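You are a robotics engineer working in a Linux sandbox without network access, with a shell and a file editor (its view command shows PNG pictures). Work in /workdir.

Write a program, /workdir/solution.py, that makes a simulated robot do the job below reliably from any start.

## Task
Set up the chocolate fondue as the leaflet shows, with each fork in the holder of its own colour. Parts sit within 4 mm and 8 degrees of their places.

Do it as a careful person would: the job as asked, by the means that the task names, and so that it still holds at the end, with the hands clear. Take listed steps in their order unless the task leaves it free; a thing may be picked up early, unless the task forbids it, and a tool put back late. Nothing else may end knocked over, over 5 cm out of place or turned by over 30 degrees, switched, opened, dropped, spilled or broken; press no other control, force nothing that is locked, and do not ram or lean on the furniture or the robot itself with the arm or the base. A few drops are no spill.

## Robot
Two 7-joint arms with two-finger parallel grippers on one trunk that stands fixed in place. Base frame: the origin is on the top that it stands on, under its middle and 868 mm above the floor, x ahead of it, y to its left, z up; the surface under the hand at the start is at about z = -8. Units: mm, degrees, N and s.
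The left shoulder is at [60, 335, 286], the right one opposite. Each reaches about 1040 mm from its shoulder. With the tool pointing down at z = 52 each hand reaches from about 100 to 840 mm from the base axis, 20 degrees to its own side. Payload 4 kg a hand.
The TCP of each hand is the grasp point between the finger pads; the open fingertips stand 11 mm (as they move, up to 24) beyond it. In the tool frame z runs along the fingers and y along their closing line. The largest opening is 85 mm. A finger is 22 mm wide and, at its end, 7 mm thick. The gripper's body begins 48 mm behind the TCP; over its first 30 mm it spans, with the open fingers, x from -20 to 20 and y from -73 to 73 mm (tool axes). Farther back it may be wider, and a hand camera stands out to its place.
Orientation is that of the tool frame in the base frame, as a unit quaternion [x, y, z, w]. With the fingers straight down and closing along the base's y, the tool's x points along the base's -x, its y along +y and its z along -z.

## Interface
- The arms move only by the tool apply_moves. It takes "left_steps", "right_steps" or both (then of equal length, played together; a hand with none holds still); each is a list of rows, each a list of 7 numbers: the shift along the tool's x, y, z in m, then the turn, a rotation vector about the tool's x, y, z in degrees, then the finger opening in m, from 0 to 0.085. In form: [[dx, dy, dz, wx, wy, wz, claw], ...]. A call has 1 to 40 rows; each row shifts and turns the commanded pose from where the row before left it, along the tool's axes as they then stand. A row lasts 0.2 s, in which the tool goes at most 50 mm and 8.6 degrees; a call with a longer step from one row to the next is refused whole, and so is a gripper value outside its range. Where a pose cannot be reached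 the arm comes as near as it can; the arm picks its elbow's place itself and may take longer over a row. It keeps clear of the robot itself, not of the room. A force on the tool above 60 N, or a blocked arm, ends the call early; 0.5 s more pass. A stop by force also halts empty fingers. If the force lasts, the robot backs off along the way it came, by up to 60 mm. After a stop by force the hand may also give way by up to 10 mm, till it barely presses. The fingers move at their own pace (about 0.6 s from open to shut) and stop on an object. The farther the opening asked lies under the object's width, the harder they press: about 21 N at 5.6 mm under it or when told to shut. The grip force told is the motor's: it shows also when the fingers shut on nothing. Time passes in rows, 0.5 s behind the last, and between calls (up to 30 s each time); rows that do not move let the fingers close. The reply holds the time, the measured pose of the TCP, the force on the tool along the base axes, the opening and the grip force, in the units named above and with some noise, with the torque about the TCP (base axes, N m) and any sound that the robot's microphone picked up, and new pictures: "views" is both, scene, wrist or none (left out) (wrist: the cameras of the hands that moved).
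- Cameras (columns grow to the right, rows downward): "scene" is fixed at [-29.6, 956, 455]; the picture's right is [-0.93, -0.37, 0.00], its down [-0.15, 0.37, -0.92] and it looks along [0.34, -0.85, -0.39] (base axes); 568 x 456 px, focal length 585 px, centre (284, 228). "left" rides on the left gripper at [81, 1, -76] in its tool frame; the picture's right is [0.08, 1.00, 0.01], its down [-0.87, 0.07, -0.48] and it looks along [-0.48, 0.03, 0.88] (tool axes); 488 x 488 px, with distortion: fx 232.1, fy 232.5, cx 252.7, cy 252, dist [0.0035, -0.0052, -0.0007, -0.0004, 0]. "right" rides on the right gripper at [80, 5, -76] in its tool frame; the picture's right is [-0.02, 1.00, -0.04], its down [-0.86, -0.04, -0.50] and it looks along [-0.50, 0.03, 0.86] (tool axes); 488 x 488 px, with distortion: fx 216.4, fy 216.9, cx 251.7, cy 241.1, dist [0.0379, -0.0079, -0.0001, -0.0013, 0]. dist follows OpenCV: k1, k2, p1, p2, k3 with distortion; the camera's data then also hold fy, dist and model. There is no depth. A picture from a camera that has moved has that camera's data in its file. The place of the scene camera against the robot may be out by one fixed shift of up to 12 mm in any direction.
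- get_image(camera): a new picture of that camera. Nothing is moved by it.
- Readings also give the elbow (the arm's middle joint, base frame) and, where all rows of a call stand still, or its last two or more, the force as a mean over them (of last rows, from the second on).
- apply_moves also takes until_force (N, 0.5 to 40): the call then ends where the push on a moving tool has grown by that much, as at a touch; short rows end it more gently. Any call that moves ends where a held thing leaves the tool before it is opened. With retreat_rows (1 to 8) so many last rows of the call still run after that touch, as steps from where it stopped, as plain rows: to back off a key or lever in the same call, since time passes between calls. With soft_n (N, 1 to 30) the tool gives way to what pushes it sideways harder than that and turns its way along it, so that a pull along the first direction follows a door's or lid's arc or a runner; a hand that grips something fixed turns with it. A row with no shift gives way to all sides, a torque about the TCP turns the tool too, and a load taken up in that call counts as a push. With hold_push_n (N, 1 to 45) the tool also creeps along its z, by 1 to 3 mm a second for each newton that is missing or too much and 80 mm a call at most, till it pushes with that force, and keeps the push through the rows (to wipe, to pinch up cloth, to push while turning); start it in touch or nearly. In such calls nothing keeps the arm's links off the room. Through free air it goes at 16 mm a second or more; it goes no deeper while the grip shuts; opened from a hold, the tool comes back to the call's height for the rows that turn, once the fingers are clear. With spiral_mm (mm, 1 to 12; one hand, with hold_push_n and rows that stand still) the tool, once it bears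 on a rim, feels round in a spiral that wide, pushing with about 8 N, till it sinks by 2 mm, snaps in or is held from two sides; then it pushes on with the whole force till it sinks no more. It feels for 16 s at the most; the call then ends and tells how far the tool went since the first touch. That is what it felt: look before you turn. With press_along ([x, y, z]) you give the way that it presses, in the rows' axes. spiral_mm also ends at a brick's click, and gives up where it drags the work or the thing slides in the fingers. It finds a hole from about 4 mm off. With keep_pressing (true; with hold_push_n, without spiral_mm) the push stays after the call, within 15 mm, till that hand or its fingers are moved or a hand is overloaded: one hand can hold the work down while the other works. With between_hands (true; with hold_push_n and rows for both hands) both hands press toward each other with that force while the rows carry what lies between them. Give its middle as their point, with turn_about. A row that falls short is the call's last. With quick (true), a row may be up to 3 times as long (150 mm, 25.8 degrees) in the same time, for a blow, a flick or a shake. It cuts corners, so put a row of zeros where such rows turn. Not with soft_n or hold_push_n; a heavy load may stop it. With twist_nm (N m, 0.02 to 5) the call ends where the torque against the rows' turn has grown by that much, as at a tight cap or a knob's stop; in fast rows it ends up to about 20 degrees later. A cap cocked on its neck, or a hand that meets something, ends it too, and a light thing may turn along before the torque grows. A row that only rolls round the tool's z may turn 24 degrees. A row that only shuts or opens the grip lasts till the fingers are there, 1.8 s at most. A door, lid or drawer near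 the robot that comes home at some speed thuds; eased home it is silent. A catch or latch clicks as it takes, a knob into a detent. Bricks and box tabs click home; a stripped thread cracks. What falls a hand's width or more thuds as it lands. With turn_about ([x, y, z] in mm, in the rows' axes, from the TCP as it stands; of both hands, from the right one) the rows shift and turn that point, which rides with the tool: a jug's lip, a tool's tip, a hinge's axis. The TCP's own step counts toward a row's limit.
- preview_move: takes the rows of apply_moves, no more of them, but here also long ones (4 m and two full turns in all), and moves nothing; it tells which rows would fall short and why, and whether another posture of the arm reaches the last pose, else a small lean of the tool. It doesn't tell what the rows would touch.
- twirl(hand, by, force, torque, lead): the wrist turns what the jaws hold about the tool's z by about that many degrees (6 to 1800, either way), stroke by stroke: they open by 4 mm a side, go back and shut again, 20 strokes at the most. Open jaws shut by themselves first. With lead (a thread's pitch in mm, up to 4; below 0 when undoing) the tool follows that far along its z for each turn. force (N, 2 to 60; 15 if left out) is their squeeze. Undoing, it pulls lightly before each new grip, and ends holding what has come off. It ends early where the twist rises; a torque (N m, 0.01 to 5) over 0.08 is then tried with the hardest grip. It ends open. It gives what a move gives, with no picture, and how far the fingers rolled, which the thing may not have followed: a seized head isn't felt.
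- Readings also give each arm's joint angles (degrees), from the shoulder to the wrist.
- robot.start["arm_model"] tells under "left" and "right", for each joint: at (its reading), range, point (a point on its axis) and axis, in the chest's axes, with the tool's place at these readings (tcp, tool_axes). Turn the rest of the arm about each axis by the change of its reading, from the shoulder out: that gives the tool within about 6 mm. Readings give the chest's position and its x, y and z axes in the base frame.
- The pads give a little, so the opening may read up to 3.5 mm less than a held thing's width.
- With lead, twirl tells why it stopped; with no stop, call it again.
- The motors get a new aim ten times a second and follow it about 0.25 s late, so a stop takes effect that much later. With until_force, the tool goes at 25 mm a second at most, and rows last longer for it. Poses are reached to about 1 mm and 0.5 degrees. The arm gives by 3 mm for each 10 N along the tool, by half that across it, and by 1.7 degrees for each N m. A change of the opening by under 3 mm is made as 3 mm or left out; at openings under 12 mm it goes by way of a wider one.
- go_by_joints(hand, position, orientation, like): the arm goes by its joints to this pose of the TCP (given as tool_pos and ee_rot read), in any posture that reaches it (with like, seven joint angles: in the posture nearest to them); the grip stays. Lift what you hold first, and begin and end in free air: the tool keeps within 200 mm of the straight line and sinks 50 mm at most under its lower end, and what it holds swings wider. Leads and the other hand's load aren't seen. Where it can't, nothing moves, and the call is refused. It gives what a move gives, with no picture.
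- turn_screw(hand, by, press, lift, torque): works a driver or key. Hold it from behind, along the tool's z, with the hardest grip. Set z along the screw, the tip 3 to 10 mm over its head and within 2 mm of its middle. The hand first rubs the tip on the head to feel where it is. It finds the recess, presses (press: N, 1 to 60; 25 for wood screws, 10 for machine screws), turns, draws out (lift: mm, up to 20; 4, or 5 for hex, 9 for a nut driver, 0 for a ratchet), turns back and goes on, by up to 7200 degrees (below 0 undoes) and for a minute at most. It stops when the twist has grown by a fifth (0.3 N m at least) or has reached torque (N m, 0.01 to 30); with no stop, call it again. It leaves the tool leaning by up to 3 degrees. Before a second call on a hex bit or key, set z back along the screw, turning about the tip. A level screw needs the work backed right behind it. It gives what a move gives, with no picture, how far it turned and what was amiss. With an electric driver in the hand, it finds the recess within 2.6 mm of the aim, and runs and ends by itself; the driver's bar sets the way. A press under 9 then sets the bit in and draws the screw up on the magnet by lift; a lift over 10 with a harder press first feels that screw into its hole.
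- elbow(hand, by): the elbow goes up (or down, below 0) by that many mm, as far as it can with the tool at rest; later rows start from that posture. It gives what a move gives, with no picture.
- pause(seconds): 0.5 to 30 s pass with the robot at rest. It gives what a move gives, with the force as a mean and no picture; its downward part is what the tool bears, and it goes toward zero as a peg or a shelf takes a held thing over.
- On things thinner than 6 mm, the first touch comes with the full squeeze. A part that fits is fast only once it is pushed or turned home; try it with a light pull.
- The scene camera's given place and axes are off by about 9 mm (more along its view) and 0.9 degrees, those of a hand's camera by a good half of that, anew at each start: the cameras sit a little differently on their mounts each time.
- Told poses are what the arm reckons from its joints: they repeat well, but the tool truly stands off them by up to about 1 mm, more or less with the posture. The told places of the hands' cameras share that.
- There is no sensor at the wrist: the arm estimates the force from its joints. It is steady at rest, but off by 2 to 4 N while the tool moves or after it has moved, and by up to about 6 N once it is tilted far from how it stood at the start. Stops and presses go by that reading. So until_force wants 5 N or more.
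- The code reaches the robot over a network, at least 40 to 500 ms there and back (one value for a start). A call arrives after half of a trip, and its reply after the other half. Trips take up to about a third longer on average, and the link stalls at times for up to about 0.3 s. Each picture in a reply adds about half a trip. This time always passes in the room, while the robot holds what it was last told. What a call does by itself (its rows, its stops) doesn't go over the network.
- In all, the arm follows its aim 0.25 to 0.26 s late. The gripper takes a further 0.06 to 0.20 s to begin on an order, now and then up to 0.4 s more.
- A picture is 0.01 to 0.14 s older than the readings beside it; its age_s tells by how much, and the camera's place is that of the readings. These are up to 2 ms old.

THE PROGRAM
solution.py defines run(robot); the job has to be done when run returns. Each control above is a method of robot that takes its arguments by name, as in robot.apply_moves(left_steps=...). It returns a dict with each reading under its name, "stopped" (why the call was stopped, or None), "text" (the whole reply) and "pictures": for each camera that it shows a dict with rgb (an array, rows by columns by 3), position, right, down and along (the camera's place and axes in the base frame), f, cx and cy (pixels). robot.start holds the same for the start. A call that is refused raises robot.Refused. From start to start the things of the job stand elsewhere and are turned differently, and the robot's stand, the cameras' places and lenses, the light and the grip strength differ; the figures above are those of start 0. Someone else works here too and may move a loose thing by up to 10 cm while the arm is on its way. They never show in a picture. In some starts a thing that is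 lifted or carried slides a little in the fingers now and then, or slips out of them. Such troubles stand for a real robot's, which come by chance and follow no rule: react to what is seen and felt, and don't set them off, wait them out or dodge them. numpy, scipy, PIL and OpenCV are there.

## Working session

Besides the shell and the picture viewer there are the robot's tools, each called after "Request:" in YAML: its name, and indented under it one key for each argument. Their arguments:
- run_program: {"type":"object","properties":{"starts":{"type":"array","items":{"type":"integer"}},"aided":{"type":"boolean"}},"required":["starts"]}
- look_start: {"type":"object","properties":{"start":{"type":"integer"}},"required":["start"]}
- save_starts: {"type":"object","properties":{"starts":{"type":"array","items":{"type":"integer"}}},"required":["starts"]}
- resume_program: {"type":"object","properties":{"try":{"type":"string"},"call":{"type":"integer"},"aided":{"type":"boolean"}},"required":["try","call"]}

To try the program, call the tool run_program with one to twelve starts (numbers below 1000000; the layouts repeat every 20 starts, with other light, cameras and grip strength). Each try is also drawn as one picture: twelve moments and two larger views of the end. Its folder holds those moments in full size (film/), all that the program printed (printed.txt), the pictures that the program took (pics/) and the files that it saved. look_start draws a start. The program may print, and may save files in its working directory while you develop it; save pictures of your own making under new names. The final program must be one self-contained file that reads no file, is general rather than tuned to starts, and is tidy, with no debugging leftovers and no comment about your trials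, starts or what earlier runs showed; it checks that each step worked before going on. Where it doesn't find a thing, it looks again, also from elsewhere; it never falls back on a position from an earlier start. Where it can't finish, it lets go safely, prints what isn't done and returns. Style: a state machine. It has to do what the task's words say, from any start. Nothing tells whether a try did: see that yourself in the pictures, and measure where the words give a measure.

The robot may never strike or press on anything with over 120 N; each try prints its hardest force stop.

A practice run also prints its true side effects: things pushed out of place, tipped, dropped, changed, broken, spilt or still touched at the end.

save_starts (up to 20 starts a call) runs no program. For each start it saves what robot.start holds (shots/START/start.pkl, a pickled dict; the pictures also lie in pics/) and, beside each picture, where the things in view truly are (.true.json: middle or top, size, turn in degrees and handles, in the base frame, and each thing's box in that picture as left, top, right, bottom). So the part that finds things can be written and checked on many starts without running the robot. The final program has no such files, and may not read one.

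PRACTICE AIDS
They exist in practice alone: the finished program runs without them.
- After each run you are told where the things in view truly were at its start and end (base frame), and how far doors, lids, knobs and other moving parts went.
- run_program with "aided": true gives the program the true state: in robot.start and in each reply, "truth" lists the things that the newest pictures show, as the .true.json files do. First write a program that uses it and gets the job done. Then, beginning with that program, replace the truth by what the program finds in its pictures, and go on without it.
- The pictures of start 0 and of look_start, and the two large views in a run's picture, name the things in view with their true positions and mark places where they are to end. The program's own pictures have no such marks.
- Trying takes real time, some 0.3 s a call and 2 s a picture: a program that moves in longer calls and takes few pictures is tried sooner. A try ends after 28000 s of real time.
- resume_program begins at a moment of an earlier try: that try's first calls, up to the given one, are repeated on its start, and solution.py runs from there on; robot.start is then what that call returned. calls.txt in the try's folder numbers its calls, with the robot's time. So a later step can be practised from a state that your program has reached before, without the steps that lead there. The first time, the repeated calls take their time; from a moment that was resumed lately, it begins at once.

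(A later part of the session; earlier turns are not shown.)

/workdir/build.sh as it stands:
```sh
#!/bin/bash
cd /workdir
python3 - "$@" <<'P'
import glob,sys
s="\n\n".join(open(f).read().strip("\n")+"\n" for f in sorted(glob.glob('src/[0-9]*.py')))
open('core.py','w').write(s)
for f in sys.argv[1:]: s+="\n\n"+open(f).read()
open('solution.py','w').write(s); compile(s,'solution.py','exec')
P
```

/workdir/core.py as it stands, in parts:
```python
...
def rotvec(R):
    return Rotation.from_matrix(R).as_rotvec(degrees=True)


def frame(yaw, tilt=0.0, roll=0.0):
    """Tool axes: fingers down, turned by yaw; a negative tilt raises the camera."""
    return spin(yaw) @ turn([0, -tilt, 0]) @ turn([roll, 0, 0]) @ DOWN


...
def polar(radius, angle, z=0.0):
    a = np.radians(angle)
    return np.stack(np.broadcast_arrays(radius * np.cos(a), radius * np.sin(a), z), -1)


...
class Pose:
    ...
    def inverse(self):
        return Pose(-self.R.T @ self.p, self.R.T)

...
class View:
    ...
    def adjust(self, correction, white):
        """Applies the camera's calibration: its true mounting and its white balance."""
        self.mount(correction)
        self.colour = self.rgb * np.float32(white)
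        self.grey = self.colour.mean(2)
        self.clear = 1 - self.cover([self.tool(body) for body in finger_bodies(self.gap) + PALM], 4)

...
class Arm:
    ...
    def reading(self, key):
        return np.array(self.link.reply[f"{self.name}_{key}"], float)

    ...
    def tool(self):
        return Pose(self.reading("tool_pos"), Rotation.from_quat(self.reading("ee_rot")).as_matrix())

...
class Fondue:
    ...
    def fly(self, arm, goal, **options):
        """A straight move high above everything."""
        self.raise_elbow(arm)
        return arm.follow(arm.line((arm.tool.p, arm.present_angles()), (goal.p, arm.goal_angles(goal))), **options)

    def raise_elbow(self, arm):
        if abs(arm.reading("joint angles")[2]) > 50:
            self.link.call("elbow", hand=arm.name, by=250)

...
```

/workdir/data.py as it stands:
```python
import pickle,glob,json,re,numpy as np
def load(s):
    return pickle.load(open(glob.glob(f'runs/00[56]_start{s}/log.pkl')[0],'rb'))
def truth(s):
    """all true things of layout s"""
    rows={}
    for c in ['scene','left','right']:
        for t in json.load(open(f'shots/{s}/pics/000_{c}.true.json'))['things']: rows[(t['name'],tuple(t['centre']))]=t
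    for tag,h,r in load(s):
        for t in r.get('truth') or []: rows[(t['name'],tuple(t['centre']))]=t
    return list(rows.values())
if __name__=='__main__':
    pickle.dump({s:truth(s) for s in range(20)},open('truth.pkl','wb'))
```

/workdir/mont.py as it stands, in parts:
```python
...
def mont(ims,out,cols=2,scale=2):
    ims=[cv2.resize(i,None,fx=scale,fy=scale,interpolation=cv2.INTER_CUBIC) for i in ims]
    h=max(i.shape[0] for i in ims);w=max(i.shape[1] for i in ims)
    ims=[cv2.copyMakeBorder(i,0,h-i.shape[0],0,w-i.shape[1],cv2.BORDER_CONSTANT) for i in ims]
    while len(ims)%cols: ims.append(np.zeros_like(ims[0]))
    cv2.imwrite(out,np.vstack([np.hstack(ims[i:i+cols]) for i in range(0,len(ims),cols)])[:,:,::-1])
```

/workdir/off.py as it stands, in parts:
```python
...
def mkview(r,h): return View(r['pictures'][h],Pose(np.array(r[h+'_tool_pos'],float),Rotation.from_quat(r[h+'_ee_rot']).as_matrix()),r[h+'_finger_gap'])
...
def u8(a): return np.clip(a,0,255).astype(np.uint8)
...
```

```bash
cd /workdir && sed -n 140,330p runs/008_start3/log.txt | cut -c1-210 | grep -v "^== .* \(lift\|release\|carry\)" | sed 's/ j \[.*\]//' | head -150
```

```text
  #82 apply 9 p [373.4 202.4 131.7] a [-225.0 -0.3 0.2] F [0.1 2.3 -0.8] gap 14.0 gf 14.0  PIC
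     TRUE iron leg [375.0, 201.0, 101.0] z [54.0, 148.0] tilt 0 yaw -176.0
   fit leg sup 0.89 n 38 d [0.1 0.3 -0.5] rot [0.3 0.2 -0.0] -> [373.5 202.0 55.0] lean 0.2 yaw -0.0
  #83 apply 16 p [244.3 -20.4 138.9] a [-253.0 -0.3 -0.1] F [0.5 0.0 0.5] gap 14.0 gf 14.6  PIC
     TRUE iron leg [245.0, -22.0, 108.0] z [61.0, 156.0] tilt 0 yaw 156.0
   fit leg sup 0.76 n 38 d [0.2 -0.2 -0.2] rot [-0.7 0.0 -0.0] -> [244.7 -21.1 62.6] lean 1.1 yaw -28.0
   base seen ('[-0.11 0.14 0.10]', np.float64(-0.01))
== leg 1 seat t=290.8
  #84 apply 4 until_force p [244.5 -19.8 116.2] a [-252.9 -0.1 -0.2] F [1.1 -0.4 1.5] gap 14.0 gf 14.8  
  #85 apply 13 until_force p [245.0 -18.8 99.2] a [-252.9 0.2 0.3] F [0.9 0.1 1.8] gap 14.0 gf 14.6 STOP stopped in row 12 (right hand): the force on the tool changed by as much as 
     TRUE iron leg [245.0, -20.0, 69.0] z [21.0, 116.0] tilt 0 yaw 156.0
  part rel target [-0.8 1.1 0.3] lean 0.4 yaw 0.0
  #86 apply 2 p [245.0 -18.7 99.1] a [-252.9 0.1 0.2] F [0.9 0.4 1.6] gap 26.5 gf 0.1  
  #87 apply 8 p [245.2 -19.6 169.4] a [-252.9 0.2 0.3] F [1.6 0.7 -1.4] gap 26.5 gf 0.1  PIC
     TRUE iron leg [245.0, -20.0, 69.0] z [21.0, 116.0] tilt 0 yaw 156.0
== leg 2 approach t=301.3
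  #88 elbow 0 by p [245.3 -19.7 169.3] a [-252.9 0.2 0.1] F [0.2 0.5 0.3] gap 26.5 gf 0.1  
     TEXT right hand out of reach, approached as far as the arm can: row 1
  #89 apply 19 p [289.5 194.3 153.2] a [-135.0 -5.2 -0.1] F [1.0 -0.3 1.3] gap 70.7 gf 0.1  PIC
     TRUE iron leg [291.0, 194.0, 52.0] z [4.0, 99.0] tilt 0 yaw 72.0
   fit leg sup 0.99 n 74 d [-1.1 -0.4 -0.1] rot [0.0 0.2 -0.0] -> [289.8 194.2 5.3] lean 0.2 yaw -0.0
  plan [-135 -5 -0] open 38 cost 9.7 place [330.7 33.7 22.7] lean 0.0 yaw -42.9
== leg 2 grasp t=311.8
  #90 apply 2 p [289.5 194.3 153.4] a [-135.0 -5.2 -0.1] F [0.8 -0.2 1.2] gap 38.7 gf 0.2  
  #91 apply 16 until_force p [288.2 193.3 81.9] a [-134.9 -4.8 -0.4] F [0.2 -0.2 1.7] gap 38.7 gf 0.1  PIC
     TRUE iron leg [291.0, 194.0, 52.0] z [4.0, 99.0] tilt 0 yaw 72.0
  #92 apply 2 p [288.5 193.3 82.4] a [-135.0 -4.8 -0.2] F [0.7 -0.9 2.2] gap 14.0 gf 16.9  
  #93 apply 1 p [288.4 193.4 82.4] a [-135.0 -4.8 -0.2] F [0.7 -0.6 2.0] gap 14.0 gf 16.9  PIC
     TRUE iron leg [290.0, 195.0, 52.0] z [4.0, 99.0] tilt 0 yaw 72.0
  #94 apply 9 p [288.2 192.6 132.3] a [-134.9 -4.9 -0.3] F [1.7 0.7 -1.4] gap 14.0 gf 17.4  PIC
     TRUE iron leg [290.0, 194.0, 102.0] z [54.0, 149.0] tilt 0 yaw 72.0
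   fit leg sup 0.94 n 32 d [-0.1 0.2 -0.4] rot [-0.2 -0.4 -0.0] -> [289.4 193.7 54.8] lean 0.2 yaw 0.1
  #95 apply 12 p [330.1 35.0 138.8] a [-177.8 -4.8 -0.1] F [-0.3 0.7 1.7] gap 14.0 gf 16.6  PIC
     TRUE iron leg [332.0, 35.0, 108.0] z [61.0, 155.0] tilt 0 yaw 29.0
   fit leg sup 0.71 n 31 d [-0.7 0.1 0.1] rot [-0.3 0.1 -0.0] -> [331.0 34.6 61.8] lean 0.3 yaw -42.8
   base seen ('[-0.05 -0.13 -0.08]', np.float64(0.01))
== leg 2 seat t=328.0
  #96 apply 4 until_force p [328.8 33.5 117.5] a [-177.8 -4.8 -0.1] F [0.2 0.5 1.1] gap 14.0 gf 16.7  
  #97 apply 13 until_force p [328.3 33.8 99.2] a [-177.8 -4.8 -0.1] F [0.3 0.1 1.8] gap 14.0 gf 16.9 STOP stopped in row 12 (right hand): the force on the tool changed by as much as 
     TRUE iron leg [331.0, 34.0, 69.0] z [21.0, 116.0] tilt 0 yaw 29.0
  part rel target [-0.4 -0.7 -0.5] lean 0.1 yaw 0.1
  #98 apply 2 p [328.3 33.8 99.2] a [-177.8 -4.8 -0.0] F [0.3 0.5 1.8] gap 26.5 gf 0.1  
  #99 apply 8 p [327.9 33.9 169.5] a [-177.8 -4.9 -0.1] F [0.9 -2.1 -2.0] gap 26.5 gf 0.1  PIC
     TRUE iron leg [330.0, 34.0, 69.0] z [21.0, 116.0] tilt 0 yaw 29.0
== leg 3 approach t=338.5
  #100 apply 11 p [315.7 217.3 151.3] a [-225.0 -0.3 0.1] F [2.7 -1.4 0.7] gap 70.5 gf 0.1  PIC
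     TRUE iron leg [316.0, 217.0, 52.0] z [4.0, 99.0] tilt 0 yaw 25.0
   fit leg sup 0.90 n 71 d [-0.8 0.6 -0.1] rot [0.1 0.1 -0.0] -> [315.4 217.7 5.0] lean 0.2 yaw -0.0
  plan [-225 -0 0] open 38 cost 8.8 place [241.0 81.1 22.7] lean 0.0 yaw -12.9
== leg 3 grasp t=345.2
  #101 apply 2 p [315.8 217.3 151.5] a [-225.0 -0.3 0.1] F [2.6 -1.3 0.6] gap 38.5 gf 0.1  
  #102 apply 16 until_force p [316.0 217.7 80.6] a [-225.2 -0.7 -0.1] F [-0.7 0.9 1.5] gap 38.5 gf 0.1  PIC
     TRUE iron leg [316.0, 217.0, 52.0] z [4.0, 99.0] tilt 0 yaw 25.0
  #103 apply 2 p [315.9 217.7 80.9] a [-225.2 -0.7 -0.1] F [-1.2 0.3 1.8] gap 14.0 gf 18.0  
  #104 apply 1 p [315.9 217.7 80.9] a [-225.2 -0.7 -0.1] F [-1.1 0.4 1.6] gap 14.0 gf 18.1  PIC
     TRUE iron leg [316.0, 217.0, 52.0] z [4.0, 99.0] tilt 0 yaw 25.0
  #105 apply 9 p [315.5 218.0 130.2] a [-225.2 -0.7 -0.2] F [-0.7 0.7 -1.9] gap 14.0 gf 17.6  PIC
     TRUE iron leg [316.0, 218.0, 101.0] z [54.0, 148.0] tilt 0 yaw 26.0
   fit leg sup 1.00 n 37 d [-0.3 0.2 -0.2] rot [-0.5 -0.1 0.0] -> [314.8 218.3 54.1] lean 0.7 yaw -0.0
  #106 apply 12 p [241.6 80.1 137.9] a [-237.9 -0.5 -0.1] F [0.1 0.6 0.7] gap 14.0 gf 17.7  PIC
     TRUE iron leg [242.0, 80.0, 109.0] z [61.0, 156.0] tilt 0 yaw 13.0
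   fit leg sup 0.78 n 36 d [-0.4 0.5 0.1] rot [-0.6 0.4 -0.0] -> [240.6 81.0 62.0] lean 0.7 yaw -12.8
   base seen ('[-0.06 0.27 0.08]', np.float64(-0.0))
== leg 3 seat t=361.4
  #107 apply 4 until_force p [241.8 81.5 116.3] a [-238.3 -0.4 -0.1] F [0.8 -0.4 2.2] gap 14.0 gf 17.2  
  #108 apply 13 until_force p [241.5 81.3 97.7] a [-237.9 -0.3 -0.0] F [0.8 -1.2 2.9] gap 14.0 gf 18.6 STOP stopped in row 12 (right hand): the force on the tool changed by as much 
     TRUE iron leg [242.0, 81.0, 69.0] z [21.0, 116.0] tilt 0 yaw 13.0
  part rel target [-0.4 0.4 -1.0] lean 0.2 yaw 0.1
  #109 apply 2 p [241.5 81.3 97.7] a [-237.9 -0.3 0.1] F [1.1 -1.1 2.8] gap 26.5 gf 0.0  
  #110 apply 8 p [242.1 81.4 168.0] a [-237.9 -0.3 0.1] F [0.9 0.0 -0.7] gap 26.5 gf 0.0  PIC
     TRUE iron leg [241.0, 81.0, 69.0] z [21.0, 116.0] tilt 0 yaw 13.0
== pot ring approach t=372.0
  #111 apply 19 p [360.1 264.1 76.2] a [-148.9 -10.2 0.5] F [-0.3 -0.2 2.3] gap 69.9 gf 0.1  PIC
     TRUE pot ring [345.0, 306.0, 19.0] z [16.0, 23.0] tilt 0 yaw -97.0
   fit pot ring sup 0.97 n 177 d [-0.3 -0.0 -0.0] rot [0.0 0.1 -0.1] -> [336.4 306.9 15.6] lean 0.2 yaw 23.4
  plan [-149 -10 0] open 33 cost 10.6 place [272.2 31.5 105.6] lean 0.0 yaw 152.1
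== pot ring grasp t=377.6
  #112 apply 2 p [360.1 264.2 76.4] a [-148.9 -10.2 0.5] F [-0.3 -0.1 2.2] gap 33.3 gf 0.1  
  #113 apply 10 until_force p [359.8 264.5 34.4] a [-149.0 -10.1 -0.2] F [1.2 0.8 2.4] gap 33.3 gf 0.0  PIC
     TRUE pot ring [345.0, 306.0, 19.0] z [16.0, 23.0] tilt 0 yaw -97.0
  #114 apply 2 p [359.7 264.6 34.6] a [-149.0 -10.1 -0.2] F [0.8 0.4 2.2] gap 10.9 gf 21.2  
  #115 apply 1 p [359.8 264.7 34.6] a [-149.1 -10.0 -0.3] F [1.3 1.2 2.3] gap 10.9 gf 21.9  PIC
     TRUE pot ring [347.0, 306.0, 19.0] z [16.0, 23.0] tilt 0 yaw -99.0
  #116 apply 9 p [359.6 264.5 84.1] a [-149.0 -10.0 0.0] F [0.9 0.0 -3.4] gap 10.9 gf 21.9  PIC
     TRUE pot ring [347.0, 306.0, 68.0] z [63.0, 74.0] tilt 1 yaw -98.0
   fit pot ring sup 0.99 n 121 d [1.6 0.3 -0.7] rot [-0.5 0.2 -1.9] -> [337.9 306.9 64.0] lean 0.7 yaw 21.5
  #117 apply 23 p [289.4 76.3 163.0] a [-18.5 -10.2 -0.4] F [0.8 0.4 -1.7] gap 10.9 gf 22.1  PIC
     TRUE pot ring [267.0, 39.0, 146.0] z [139.0, 153.0] tilt 3 yaw 33.0
   fit pot ring sup 0.89 n 121 d [-0.0 0.3 -1.4] rot [1.8 1.4 1.0] -> [271.2 32.4 141.9] lean 2.3 yaw 153.0
   base seen ('[0.44 -0.09 0.01]', np.float64(0.02))
== pot ring seat t=394.7
  #118 apply 4 until_force p [291.4 75.3 143.0] a [-19.8 -8.6 -2.3] F [-0.6 0.3 0.4] gap 10.9 gf 22.0  
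  #119 apply 13 until_force p [291.3 77.3 123.8] a [-19.8 -8.4 -1.9] F [0.9 -0.1 6.5] gap 10.9 gf 21.5  PIC
     TRUE pot ring [268.0, 41.0, 109.0] z [104.0, 114.0] tilt 1 yaw 32.0
  part rel target [0.5 -1.4 -1.8] lean 0.0 yaw -0.1
  #120 apply 2 p [291.1 77.3 123.8] a [-19.8 -8.4 -1.9] F [1.0 0.5 1.1] gap 21.3 gf 0.1  
  #121 apply 9 p [290.4 76.2 190.6] a [-19.8 -8.4 -1.9] F [1.2 0.6 -1.7] gap 21.3 gf 0.1  PIC
     TRUE pot ring [268.0, 40.0, 108.0] z [105.0, 112.0] tilt 0 yaw 32.0
== pot approach t=405.9
  #122 apply 18 p [373.4 -232.7 119.6] a [-31.2 -5.2 0.2] F [0.0 0.6 1.2] gap 70.5 gf 0.1  PIC
     TRUE chocolate pot [332.0, -297.0, 36.0] z [4.0, 69.0] tilt 0 yaw -121.0
   fit pot sup 0.70 n 183 d [-0.6 0.0 0.0] rot [0.2 0.0 0.0] -> [345.3 -274.2 4.0] lean 0.1 yaw -121.5
  plan [-31 -5 -0] open 27 cost 8.8 place [272.2 31.5 104.2] lean 0.0 yaw -87.9
== pot grasp t=411.6
  #123 apply 2 p [373.5 -232.7 119.8] a [-31.2 -5.2 0.2] F [0.0 0.6 1.0] gap 26.8 gf 0.0  
  #124 apply 12 until_force p [371.7 -233.0 68.5] a [-31.2 -5.2 0.2] F [1.7 -1.0 2.2] gap 26.8 gf 0.1  PIC
     TRUE chocolate pot [332.0, -297.0, 36.0] z [4.0, 69.0] tilt 0 yaw -121.0
  #125 apply 2 p [372.1 -233.0 68.7] a [-31.7 -4.9 0.0] F [1.5 -1.4 1.3] gap 6.5 gf 21.5  
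  #126 apply 1 p [372.1 -233.0 68.7] a [-31.7 -4.9 -0.1] F [1.7 -1.6 1.2] gap 6.5 gf 22.0  PIC
     TRUE chocolate pot [331.0, -295.0, 37.0] z [4.0, 69.0] tilt 0 yaw -123.0
  #127 apply 9 p [372.0 -232.5 118.3] a [-31.7 -4.9 0.0] F [0.3 -0.7 -3.6] gap 6.5 gf 21.9  PIC
     TRUE chocolate pot [331.0, -295.0, 86.0] z [54.0, 119.0] tilt 0 yaw -123.0
   fit pot sup 0.60 n 124 d [-0.9 1.3 0.7] rot [0.2 1.0 -0.1] -> [344.4 -272.4 54.2] lean 1.1 yaw -121.5
  #128 apply 21 p [270.7 79.3 203.9] a [2.2 -3.9 0.3] F [0.9 -2.7 -1.5] gap 6.5 gf 21.7  PIC
     TRUE chocolate pot [272.0, 5.0, 171.0] z [138.0, 205.0] tilt 1 yaw -89.0
   fit pot sup 0.68 n 125 d [-0.4 -0.1 0.4] rot [0.1 0.1 -0.1] -> [270.7 31.1 140.0] lean 0.3 yaw -87.7
   base seen ('[-0.56 0.16 0.20]', np.float64(-0.0))
== pot seat t=429.5
  #129 apply 4 until_force p [271.6 79.8 181.8] a [2.1 -3.6 0.1] F [1.3 -0.3 -2.1] gap 6.5 gf 21.6  
  #130 apply 11 until_force p [271.2 80.1 163.4] a [2.1 -3.8 -0.0] F [1.7 0.5 3.1] gap 6.5 gf 22.2  PIC
     TRUE chocolate pot [272.0, 5.0, 132.0] z [98.0, 165.0] tilt 1 yaw -89.0
  part rel target [0.2 -0.4 -4.6] lean 0.2 yaw 0.1
  #131 apply 2 p [271.1 79.8 163.4] a [2.1 -3.6 -0.1] F [1.3 0.3 1.6] gap 15.1 gf 0.2  
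  #132 apply 8 p [271.6 79.3 232.1] a [2.1 -3.6 -0.1] F [0.6 1.4 -0.5] gap 15.1 gf 0.0  PIC
     TRUE chocolate pot [273.0, 5.0, 131.0] z [98.0, 163.0] tilt 0 yaw -89.0
== red fork approach t=440.3
  #133 apply 39 p [228.2 -212.9 203.3] a [-270.4 -9.8 -0.4] F [1.1 -0.1 3.0] gap 70.7 gf 0.1  PIC
     TRUE red dipping fork [229.0, -216.0, 78.0] z [4.0, 151.0] tilt 0 yaw -88.0
   fit red fork sup 0.54 n 114 d [-0.8 -0.3 -0.0] rot [0.0 0.0 0.0] -> [229.7 -215.7 4.3] lean 0.4 yaw -0.2
  plan [-270 -10 -0] open 36 cost 9.8 place [306.0 138.6 21.7] lean 0.0 yaw 32.1
== red fork grasp t=451.3
  #134 apply 2 p [228.2 -212.9 203.4] a [-270.4 -9.8 -0.4] F [1.1 -0.1 2.9] gap 36.4 gf 0.2  
  #135 apply 15 until_force p [228.6 -214.2 136.7] a [-270.5 -10.3 -0.5] F [1.6 -0.8 2.2] gap 36.4 gf 0.0  PIC
     TRUE red dipping fork [229.0, -216.0, 78.0] z [4.0, 151.0] tilt 0 yaw -88.0
  #136 apply 2 p [228.6 -214.2 136.7] a [-270.5 -10.3 -0.5] F [1.8 -0.8 2.0] gap 12.0 gf 16.4  
  #137 apply 1 p [228.6 -214.2 136.7] a [-270.5 -10.3 -0.5] F [1.8 -0.9 2.0] gap 12.0 gf 16.8  PIC
     TRUE red dipping fork [229.0, -216.0, 78.0] z [4.0, 151.0] tilt 0 yaw -88.0
  #138 apply 9 p [229.2 -214.2 186.7] a [-270.5 -10.3 -0.5] F [0.3 0.3 -0.9] gap 12.0 gf 16.5  PIC
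     TRUE red dipping fork [230.0, -216.0, 127.0] z [54.0, 201.0] tilt 0 yaw -88.0
   fit red fork sup 0.65 n 63 d [-1.2 1.1 0.0] rot [0.7 0.2 0.0] -> [229.1 -214.6 54.3] lean 0.7 yaw -0.2
  #139 apply 28 p [304.3 139.4 218.1] a [-238.0 -9.9 0.1] F [0.6 -1.2 1.2] gap 12.0 gf 16.7  PIC
     TRUE red dipping fork [305.0, 138.0, 159.0] z [86.0, 232.0] tilt 0 yaw -45.0
   fit red fork sup 0.62 n 65 d [-1.4 -0.4 -0.1] rot [0.2 0.6 -0.0] -> [303.0 138.4 85.5] lean 1.0 yaw 32.2
   base seen ('[-0.40 -0.30 0.07]', np.float64(0.04))
== red fork seat t=470.5
  #140 apply 4 until_force p [304.0 140.0 197.6] a [-238.0 -10.3 -0.2] F [0.6 -1.0 1.3] gap 12.0 gf 17.0  
  #141 apply 26 until_force p [305.2 138.8 153.9] a [-238.0 -10.3 -0.2] F [0.3 -0.2 2.7] gap 12.0 gf 16.7 STOP stopped in row 25 (right hand): the force on the tool changed by as muc
     TRUE red dipping fork [306.0, 137.0, 95.0] z [21.0, 168.0] tilt 0 yaw -45.0
  part rel target [0.5 -0.8 -0.3] lean 0.1 yaw 0.1
  #142 apply 2 p [305.2 138.9 153.8] a [-238.0 -10.3 -0.2] F [0.5 -0.3 2.4] gap 23.9 gf 0.0  
```

```bash
cd /workdir; grep -n "TEXT" runs/008_start0/log.txt runs/008_start2/log.txt | cut -c1-260 | head; python3 -c "
import pickle
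s=pickle.load(open('shots/0/start.pkl','rb'))
m=s['arm_model']['left']
print(m.keys() if hasattr(m,'keys') else type(m))
for k,v in m.items(): print(k,v)
"
```

```text
runs/008_start0/log.txt:29:     TEXT right hand out of reach, approached as far as the arm can: row 31 (row 31: the arm would meet the other arm; short by 20.0 mm and 0.0 degrees)
runs/008_start0/log.txt:36:     TEXT right hand out of reach, approached as far as the arm can: row 1 (row 1: the arm would meet the other arm; short by 4.0 mm and 0.0 degrees)
runs/008_start0/log.txt:63:     TEXT left hand out of reach, approached as far as the arm can: row 1
runs/008_start0/log.txt:66:     TEXT left hand out of reach, approached as far as the arm can: row 1
runs/008_start0/log.txt:84:     TEXT left hand out of reach, approached as far as the arm can: row 1
runs/008_start0/log.txt:102:     TEXT left hand out of reach, approached as far as the arm can: row 1
runs/008_start0/log.txt:105:     TEXT right hand out of reach, approached as far as the arm can: row 1
runs/008_start0/log.txt:108:     TEXT right hand out of reach, approached as far as the arm can: row 29 (row 29: joint 4 at its end (1 is at the shoulder); short by 26.0 mm and 0.0 degrees)
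runs/008_start2/log.txt:29:     TEXT right hand out of reach, approached as far as the arm can: row 27 (row 27: the arm would meet the other arm; short by 11.0 mm and 1.0 degrees)
runs/008_start2/log.txt:36:     TEXT right hand out of reach, approached as far as the arm can: row 2 (row 2: the arm would meet the other arm; short by 5.0 mm and 0.0 degrees)
dict_keys(['at', 'range', 'point', 'axis', 'slides', 'tcp', 'tool_axes'])
at [4.67, 11.94, 33.0, 87.12, -6.55, 82.75, -151.47]
range [[-175.0, 175.0], [-126.0, 126.0], [-175.0, 175.0], [2.0, 145.0], [-175.0, 175.0], [-117.0, 117.0], [-175.0, 175.0]]
point [[60.0, 330.0, -128.3], [60.4, 335.4, 0.0], [104.3, 338.2, 205.9], [150.7, 329.0, 411.0], [335.3, 422.3, 384.4], [427.7, 472.4, 371.2], [428.1, 472.4, 203.8]]
axis [[0.0, 0.0, -1.0], [0.0814, 0.9967, 0.0], [0.2062, -0.0168, 0.9784], [-0.4628, 0.8793, 0.1127], [0.8714, 0.4746, -0.1241], [-0.4783, 0.8782, -0.0005], [0.0022, 0.0006, -1.0]]
slides [False, False, False, False, False, False, False]
tcp [428.4, 472.5, 61.7]
tool_axes [[-1.0, -0.0008, -0.0022], [-0.0008, 1.0, 0.0006], [0.0022, 0.0006, -1.0]]
```

```bash
cd /workdir && ls runs/008_start3 runs/008_start3/film | head -40; cat mont.py; python3 - <<'P'
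from off import *
import cv2
ims=[cv2.imread(f'shots/{s}/pics/'+f) for s,f in [(0,'000_scene.png'),(0,'000_left.png')]] if 0 else None
import glob
print(glob.glob('shots/0/*'),glob.glob('shots/0/pics/*'))
P
```

```text
runs/008_start3:
calls.txt
film
film.png
log.pkl
log.txt
pics
printed.txt
solution.py

runs/008_start3/film:
00_0s.png
01_43s.png
02_92s.png
03_156s.png
04_206s.png
05_274s.png
06_339s.png
07_406s.png
08_479s.png
09_528s.png
10_576s.png
11_624s.png
import sys,cv2,numpy as np,pickle
def mont(ims,out,cols=2,scale=2):
    ims=[cv2.resize(i,None,fx=scale,fy=scale,interpolation=cv2.INTER_CUBIC) for i in ims]
    h=max(i.shape[0] for i in ims);w=max(i.shape[1] for i in ims)
    ims=[cv2.copyMakeBorder(i,0,h-i.shape[0],0,w-i.shape[1],cv2.BORDER_CONSTANT) for i in ims]
    while len(ims)%cols: ims.append(np.zeros_like(ims[0]))
    cv2.imwrite(out,np.vstack([np.hstack(ims[i:i+cols]) for i in range(0,len(ims),cols)])[:,:,::-1])
['shots/0/start.pkl', 'shots/0/pics'] ['shots/0/pics/000_scene.png', 'shots/0/pics/000_left.json', 'shots/0/pics/000_left.png', 'shots/0/pics/000_scene.json', 'shots/0/pics/000_scene.true.json', 'shots/0/pics/000_right.true.json', 'shots/0/pics/000_right.png', 'shots/0/pics/000_left.true.json', 'shots/0/pics/000_right.json']
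```

View /workdir/start0/pics/000_scene.png

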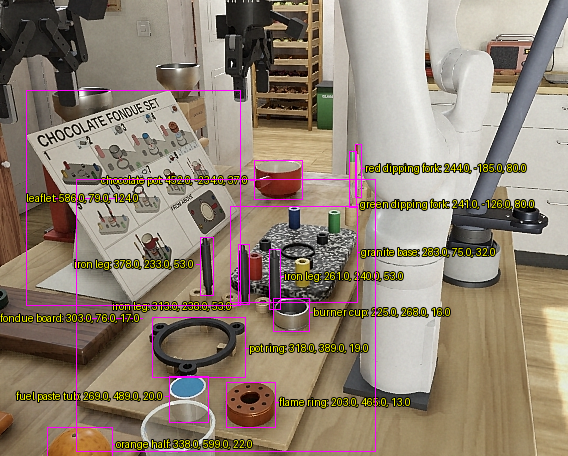

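```bash
cd /workdir && cat > exp1.py <<'P'
import re,pickle
def run(robot):
    job=Fondue(robot); L,Rr=job.arms.values(); out=[]; res=[]
    def prev(arm,poses):
        rows,last=[],arm.tool
        for pose in poses:
            st=last.inverse()@pose; rows.append([*st.p/1000,*rotvec(st.R),0.07]); last=pose
        return robot.preview_move(**{arm.name+'_steps':np.array(rows).tolist()})
    job.fly(Rr,Pose(np.array([380,-100,340.]),frame(-130)))
    for name,park in (('A',Pose(np.array([330,620,370.]),frame(-110))),('B',Pose(np.array([60,880,420.]),frame(-90))),('C',Pose(np.array([-300,750,420.]),frame(-50)))):
        job.fly(L,park); job.raise_elbow(L); out.append(f"{name} {L.tool.p} {L.reading('joint angles')} {L.reading('elbow')}")
        for yaw in (-270,-180,-90,0):
            job.fly(Rr,Pose(np.array([400,200,340.]),frame(yaw))); job.raise_elbow(Rr)
            out.append(f"  R {Rr.reading('joint angles')}")
            for z in (30,130,240):
                line=[]
                for d in (-60,-30,0,30):
                    S=np.array([60,335,z]); ds=np.arange(280,99,-5.)
                    poses=[Pose(S+polar(280,d,340-z),frame(yaw))]+[Pose(S+polar(r,d),frame(yaw)) for r in ds]
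                    r=prev(Rr,poses); t=r['text']
                    if not res: out.append(str({k:v for k,v in r.items() if k!='pictures'}))
                    res.append((name,yaw,z,d,t))
                    m=re.search(r'row (\d+)',t)
                    line.append((ds[max(int(m.group(1))-2,0)] if m else None,'O' if 'other arm' in t else 'B' if 'body' in t else 'J' if 'joint' in t else '-'))
                out.append(f'{name} yaw {yaw} z {z} '+' '.join(f'{a}{b}' for a,b in line))
    open('log.txt','w').write('\n'.join(out)); pickle.dump(res,open('res.pkl','wb'))
P
./build.sh exp1.py
```

```text
(no output)
```

Request:
run_program:
  starts: [0]
  aided: true

```text
start 0: the program ran to its end; ended at 94 s after 160 calls; force stops 0; side effects: none; picture: runs/009_start0/film.png
truly, at the start (base frame, mm): burner cup middle [225.0, 268.0, 16.0], turned 160.0 degrees; fuel paste tub middle [269.0, 489.0, 20.0], turned 49.0 degrees; flame ring middle [203.0, 465.0, 13.0], turned -59.0 degrees; iron leg middle [261.0, 240.0, 53.0], turned -100.0 degrees; iron leg middle [313.0, 238.0, 53.0], turned -110.0 degrees; iron leg middle [378.0, 233.0, 53.0], turned -121.0 degrees; pot ring middle [318.0, 389.0, 19.0], turned 20.0 degrees; chocolate pot middle [452.0, -234.0, 37.0], turned 86.0 degrees; green dipping fork middle [241.0, -126.0, 80.0], turned 170.0 degrees; red dipping fork middle [244.0, -185.0, 80.0], turned -87.0 degrees; nutcracker lever middle [639.0, 396.0, 211.0], turned to -0.0 degrees (shut 0.0, open 62.0); citrus press lever middle [630.0, 646.0, 332.0], turned to -0.0 degrees (shut 0.0, open 65.0); granite base middle [283.0, 75.0, 32.0], turned -87.0 degrees; leaflet middle [586.0, 79.0, 124.0], turned -89.0 degrees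; fondue board middle [303.0, 76.0, 17.0], turned -87.0 degrees; orange half middle [338.0, 599.0, 22.0], turned 93.0 degrees
truly, at the end (base frame, mm): burner cup middle [225.0, 268.0, 16.0], turned 160.0 degrees; fuel paste tub middle [269.0, 489.0, 20.0], turned 49.0 degrees; flame ring middle [203.0, 465.0, 13.0], turned -59.0 degrees; iron leg middle [261.0, 240.0, 53.0], turned -100.0 degrees; iron leg middle [313.0, 238.0, 53.0], turned -110.0 degrees; iron leg middle [378.0, 233.0, 53.0], turned -121.0 degrees; pot ring middle [318.0, 389.0, 19.0], turned 20.0 degrees; chocolate pot middle [452.0, -234.0, 37.0], turned 86.0 degrees; green dipping fork middle [241.0, -126.0, 80.0], turned 170.0 degrees; red dipping fork middle [244.0, -185.0, 80.0], turned -87.0 degrees; blue dipping fork middle [248.0, -244.0, 80.0], turned -87.0 degrees; nutcracker lever middle [639.0, 396.0, 211.0], turned to -0.0 degrees (shut 0.0, open 62.0); leaflet middle [586.0, 79.0, 124.0], turned -89.0 degrees; granite base middle [283.0, 75.0, 32.0], turned -87.0 degrees; fondue board middle [303.0, 76.0, 17.0], turned -87.0 degrees; nutcracker middle [606.0, 394.0, 31.0], turned -87.0 degrees
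truly, parts that move: nutcracker lever turns from 0 (shut) to 62 (open) degrees: -0 at the start, -0 to -0 on the way, -0 at the end; citrus press lever turns from 0 (shut) to 65 (open) degrees: -0 at the start, -0 to -0 on the way, -0 at the end
```

```bash
cd /workdir && cut -c1-700 runs/009_start0/log.txt; python3 -c "
import pickle
r=pickle.load(open('runs/009_start0/res.pkl','rb'))
for i in (5,30,100): print(r[i][:4],r[i][4][:500])"
```

```text
A [329.7 620.3 369.9] [-26.   11.6  27.3  82.9  -5.4  86.9 -16.8] [135.9 374.1 697. ]
  R [  63.8   53.5   44.9   18.   -38.2  112.7 -140.2]
{'stopped': None, 'text': 'right hand would fall short: row 36, 37, 38 (row 36: the arm would meet the other arm; short by 7.0 mm and 0.0 degrees; no clear posture reaches the last pose from here; it does with the tool turned by [0.0, 15.0, 0.0] degrees about the base axes)', 'right hand would fall short': 'row 36, 37, 38 (row 36: the arm would meet the other arm; short by 7.0 mm and 0.0 degrees; no clear posture reaches the last pose from here; it does with the tool turned by [0.0, 15.0, 0.0] degrees about the base axes)', 'truth': [{'name': 'burner cup', 'centre': [225.0, 268.0, 16.0], 'size': [51.0, 51.0, 26.0], 'yaw': 160.0, 'tilt': 0, 'foot_top_z': [4.0, 29.0]}, {'name': 'fuel paste tub
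A yaw -270 z 30 110.0O 115.0B 280.0J 280.0J
A yaw -270 z 130 110.0O 115.0B 280.0J 280.0J
A yaw -270 z 240 110.0O 130.0O 280.0J 280.0J
  R [ 62.9  53.2  39.   18.1 -33.1 112.2 -50.7]
A yaw -180 z 30 120.0B 105.0O 280.0J 280.0J
A yaw -180 z 130 115.0B 110.0O 280.0J 280.0J
A yaw -180 z 240 130.0O 110.0O 280.0J 280.0J
  R [ 62.6  52.5  32.9  19.1 -27.3 110.7  38.5]
A yaw -90 z 30 135.0B 115.0B 280.0J 280.0J
A yaw -90 z 130 145.0O 115.0O 280.0J 280.0J
A yaw -90 z 240 125.0O 130.0O 280.0J 280.0J
  R [ 60.5  52.6  21.5  17.7 -18.2 110.7 126.5]
A yaw 0 z 30 115.0O 135.0B 280.0J 280.0J
A yaw 0 z 130 130.0O 140.0O 280.0J 280.0J
A yaw 0 z 240 130.0O 135.0O 280.0J 280.0J
B [ 59.2 879.4 420.3] [-78.7  38.3  37.3  33.8 -23.9 112.   10.3] [105.2 590.1 614. ]
  R [  63.2   54.2   44.5   16.5  -38.3  113.7 -140.9]
B yaw -270 z 30 105.0O 115.0B 280.0J 280.0J
B yaw -270 z 130 110.0O 115.0B 280.0J 280.0J
B yaw -270 z 240 110.0O 125.0O 280.0J 280.0J
  R [ 62.8  53.7  39.   16.8 -33.  112.8 -51.1]
B yaw -180 z 30 120.0B 110.0O 280.0J 280.0J
B yaw -180 z 130 120.0B 110.0O 280.0J 280.0J
B yaw -180 z 240 130.0O 110.0O 280.0J 280.0J
  R [ 61.5  52.4  28.3  18.4 -24.1 110.8  37.5]
B yaw -90 z 30 135.0B 115.0B 280.0J 280.0J
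B yaw -90 z 130 140.0O 125.0O 280.0J 280.0J
B yaw -90 z 240 130.0O 125.0O 280.0J 280.0J
  R [ 60.4  52.7  22.4  17.7 -19.1 110.9 126.6]
B yaw 0 z 30 115.0B 135.0B 280.0J 280.0J
B yaw 0 z 130 120.0B 145.0O 280.0J 280.0J
B yaw 0 z 240 130.0O 125.0O 280.0J 280.0J
C [-298.2  749.1  420.6] [-117.9   39.9   45.2   32.5  -30.2  114.    12.2] [-74.  568.1 606. ]
  R [  64.3   53.8   46.6   18.5  -39.   112.6 -139.6]
C yaw -270 z 30 105.0B 120.0B 280.0J 280.0J
C yaw -270 z 130 105.0O 115.0B 280.0J 280.0J
C yaw -270 z 240 100.0O 115.0O 280.0J 280.0J
  R [ 63.4  53.2  40.8  18.2 -34.4 112.2 -50.6]
C yaw -180 z 30 115.0B 105.0O 280.0J 280.0J
C yaw -180 z 130 115.0B 105.0O 280.0J 280.0J
C yaw -180 z 240 120.0O 100.0O 280.0J 280.0J
  R [ 61.8  52.7  30.1  18.2 -25.2 111.2  37.9]
C yaw -90 z 30 135.0B 120.0B 280.0J 280.0J
C yaw -90 z 130 135.0O 120.0O 280.0J 280.0J
C yaw -90 z 240 120.0O 115.0O 280.0J 280.0J
  R [ 60.8  52.4  23.5  18.  -20.  110.8 126.7]
C yaw 0 z 30 115.0B 135.0B 280.0J 280.0J
C yaw 0 z 130 125.0O 140.0O 280.0J 280.0J
C yaw 0 z 240 120.0O 105.0O 280.0J 280.0J
('A', -270, 130, -30) right hand would fall short: row 35, 36, 37, 38 (row 35: the arm would meet the robot's body; short by 6.0 mm and 0.0 degrees; no clear posture reaches the last pose from here)
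('A', -90, 130, 0) right hand would fall short: row 1, 2, 33, 34, 35, 36, 37, 38 (row 1: joint 6 at its end (1 is at the shoulder); short by 130.0 mm and 0.0 degrees; no clear posture reaches the last pose from here)
('C', -270, 130, -60) right hand would fall short: row 37, 38 (row 37: the arm would meet the other arm; short by 6.0 mm and 0.0 degrees; no clear posture reaches the last pose from here; it does with the tool turned by [0.0, 15.0, 0.0] degrees about the base axes)
```

```bash
cd /workdir && for s in 0 2; do grep -n -B1 "TEXT right hand out of reach.*meet" runs/008_start$s/log.txt | cut -c1-230|head -5; done; grep -n -B1 "TEXT right hand out of reach.*meet" runs/008_start3/log.txt | cut -c1-230|head -5; python3 - <<'P'
import pickle
for s in (0,2):
    L=pickle.load(open(f'/workdir/runs/008_start{s}/log.pkl','rb'))['log']
    for st,state,h,e in L:
        if 'meet' in e['text']:
            print(s,st,state,e['left_joint angles'],e['left_elbow'],e['left_tool_pos'],e['right_elbow']); break
P
cat t9.py
```

```text
28-  #41 apply 36 p [221.5 269.5 171.8] a [-59.8 10.2 -0.5] F [-1.2 0.1 0.6] gap 70.0 gf 0.0 j [74 57 -15 41 18 91 37]  PIC
29:     TEXT right hand out of reach, approached as far as the arm can: row 31 (row 31: the arm would meet the other arm; short by 20.0 mm and 0.0 degrees)
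--
35-  #43 apply 29 until_force p [221.4 269.5 172.0] a [-59.8 10.2 -0.5] F [-1.2 0.1 0.7] gap 75.2 gf 0.0 j [74 57 -15 41 18 91 37]  PIC
36:     TEXT right hand out of reach, approached as far as the arm can: row 1 (row 1: the arm would meet the other arm; short by 4.0 mm and 0.0 degrees)
28-  #38 apply 36 p [214.7 303.6 243.1] a [-16.3 4.5 -0.7] F [-0.3 -1.1 -0.3] gap 69.9 gf 0.0 j [77 55 -4 31 8 96 85]  PIC
29:     TEXT right hand out of reach, approached as far as the arm can: row 27 (row 27: the arm would meet the other arm; short by 11.0 mm and 1.0 degrees)
--
35-  #40 apply 40 until_force p [214.9 303.7 240.4] a [-15.8 4.5 -0.8] F [-0.1 -0.2 -0.6] gap 75.2 gf 0.0 j [77 55 -5 31 8 95 85]  
36:     TEXT right hand out of reach, approached as far as the arm can: row 2 (row 2: the arm would meet the other arm; short by 5.0 mm and 0.0 degrees)
90-  #64 apply 26 p [197.9 304.2 137.8] a [-136.0 -7.5 0.2] F [1.0 -0.5 -0.8] gap 70.5 gf 0.1 j [58 64 -63 59 61 80 -65]  PIC
91:     TEXT right hand out of reach, approached as far as the arm can: row 17 (row 17: the arm would meet the other arm; short by 18.0 mm and 7.0 degrees)
--
97-  #66 apply 29 until_force p [184.5 352.6 76.6] a [-115.4 -8.7 0.4] F [0.2 -0.2 1.2] gap 77.2 gf 0.1 j [61 73 -67 53 69 77 -45]  PIC
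98:     TEXT right hand out of reach, approached as far as the arm can: row 17 (row 17: the arm would meet the robot's body; short by 5.0 mm and 1.0 degrees)
0 burner cup approach [78.5, -26.0, 99.1, 83.7, 25.3, 91.6, -47.4] [37.0, 507.1, 666.9] [331.0, 620.0, 369.7] [165.8, 8.1, 514.0]
2 burner cup approach [-15.5, 12.9, 41.6, 83.0, -8.5, 87.5, -13.5] [153.1, 363.3, 695.0] [330.3, 620.9, 369.7] [141.9, 4.8, 527.0]
from off import *
import time,sys
F=pickle.load(open('fits.pkl','rb')); FX=pickle.load(open('fx.pkl','rb'))
class L: reply=None
names=[(CUP,'cup','left'),(TUB,'fuel','left'),(FLAME,'flame','left'),(LEG,'leg','left'),(RING,'pot ring','left'),(POT,'chocolate pot','right')]+[(FORKS[c],c+' dip','right') for c in COLOURS]
for s in range(20):
    b=Base.__new__(Base); b.pose,b.size=BASES[s,'left']
    loose=[Item(k.scaled(b.size),f.pose) for k,n,h in names for f in F[s,n]]; placed=[]
    hold=dict(red=HOLDER_SPOTS[1],yellow=HOLDER_SPOTS[0],green=HOLDER_SPOTS[2],blue=HOLDER_SPOTS[3]); o=[]
    for st in leaflet_steps(hold):
        it=[i for i in loose if i.kind.name==st.kind.name][0]
        loose=[i for i in loose if i is not it]
        if st.kind in (CUP,TUB,FLAME,RING) or len(sys.argv)>1:
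          T=Terrain(b.ground(),[Item(BASE.scaled(b.size),b.pose),FX[s][0],Item(BOARD_FITTINGS.scaled(b.size),b.pose.moved(-18.2*b.size*UP))]+loose+placed); q=[]
          for h in ('left','right'):
            arm=Arm(L,h)
            p=plan_grasp(arm,it,T,T,[(b.pose@Pose(st.spot*b.size,spin(y)),0) for y in np.arange(0,360,st.kind.period or 15)])
            q.append(f'{p.cost:.0f}({angles(p.pick.R)[1]:.0f})' if p else '--')
          o.append(st.name[:4]+' '+'/'.join(q))
        placed.append(Item(it.kind,b.pose@Pose(st.spot*b.size)))
    print(s,'  '.join(o))
```

```bash
cd /workdir
cat dims.py | head -60; cat > lg.py <<'P'
from off import *
def loadrun(d):
    D=pickle.load(open(f'runs/{d}/log.pkl','rb')); out=[]
    for n,(step,state,h,e) in enumerate(D['log'],1):
        if h in e['pictures']:
            v=mkview(e,h); v.adjust(*D['cal'][h]); out.append((n,step,state,h,e,v))
    p,R,s=D['bases']['left']
    return out,Pose(p,R),s
P
python3 - <<'P'
from lg import *
V,b,s=loadrun('008_start3')
ims=[]
for n,step,state,h,e,v in V:
    if n in (133,135,138,139,89,94,95,128,132): ims.append(u8(v.colour))
mont(ims,'v/a.png',cols=3,scale=1)
P
```

```text
"""refine model dimensions: coordinate descent on soft support"""
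from off import *
import core
def soft(kind,pose,V,others=()):
    tot=0;n=0
    for v in V:
        P,D=visible_outline(kind,pose,v,others)
        if not len(P): continue
        N,ok=find_edges(v,P,D,1.8); e=((P-v.pose.p)*N).sum(1); sc=0.25+0.3*norm(P-v.pose.p)/v.focal[0]
        tot+=(np.exp(-.5*(e/sc)**2)*ok).sum(); n+=len(P)
    return tot/max(n,1)
def refine(make,x,cases,steps=(1,.5,.25),spread=(2,2,.05,.3,.3,1)):
    x=dict(x)
    def ev(x): return np.mean([soft(make(**x).scaled(k),Pose(p.p+x.get('dz',0)*k*UP,p.R),V) for V,p,k in cases])
    for st in steps:
      for rep in range(2):
        for c in cases:
            dz=x.get('dz',0)*c[2]*UP; c[1]=fit(make(**x).scaled(c[2]),c[1].moved(dz),c[0],spread,(2,1.2)).pose.moved(-dz)
        best=ev(x)
        for key in x:
            for sg in(1,-1):
                while True:
                    y=dict(x); y[key]+=sg*st; e=ev(y)
                    if e>best+1e-4: best,x=e,y
                    else: break
      print(round(best,3),{k:round(v,2) for k,v in x.items()},flush=True)
    return x
if __name__=='__main__':
    F=pickle.load(open('fits.pkl','rb'))
    def cases(name,h,dz=0,ss=(0,3,5,9,12)):
        o=[]
        for s in ss:
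            b,k=BASES[s,h]; p=F[s,name][0].pose; o.append([cviews(s,h,['zone']),Pose(np.array([*p.p[:2],b.p[2]+(dz-18.2)*k]),spin(p.yaw)),k])
        return o
    refine(lambda h,r,ri,re,hi,d,dz:Kind('',[Tube(0,h,r,ri)]+[Tube(0,h,re,hi,x,y) for x,y,_ in polar(d,np.array([90,210,330]))]),dict(h=8,r=53.5,ri=45.5,re=11,hi=5,d=61,dz=0),cases('pot ring','left',11.6))
    refine(lambda h,r,a,b,z1,r0:Kind('',[Tube(0,8,42),Tube(8,z1,r0,top_radius=r),Tube(z1,h,r,marked=(a,b))]),dict(h=67,r=53,a=48.5,b=52,z1=18,r0=47),cases('chocolate pot','right'))
    refine(lambda h,r,ri:Kind('',[Tube(0,h,r,ri,marked=(r,ri)),Tube(0,2.5,ri+.5)]),dict(h=25.6,r=25.4,ri=22),cases('cup','left'))
    refine(lambda h,r,ri:Kind('',[Tube(0,h,r,marked=(ri,))]),dict(h=33.3,r=20.75,ri=18.47),cases('fuel','left'))
    refine(lambda h,r,ri:Kind('',[Tube(0,h,r,ri,marked=(ri,))]),dict(h=18.5,r=28.15,ri=10.5),cases('flame','left'))
```

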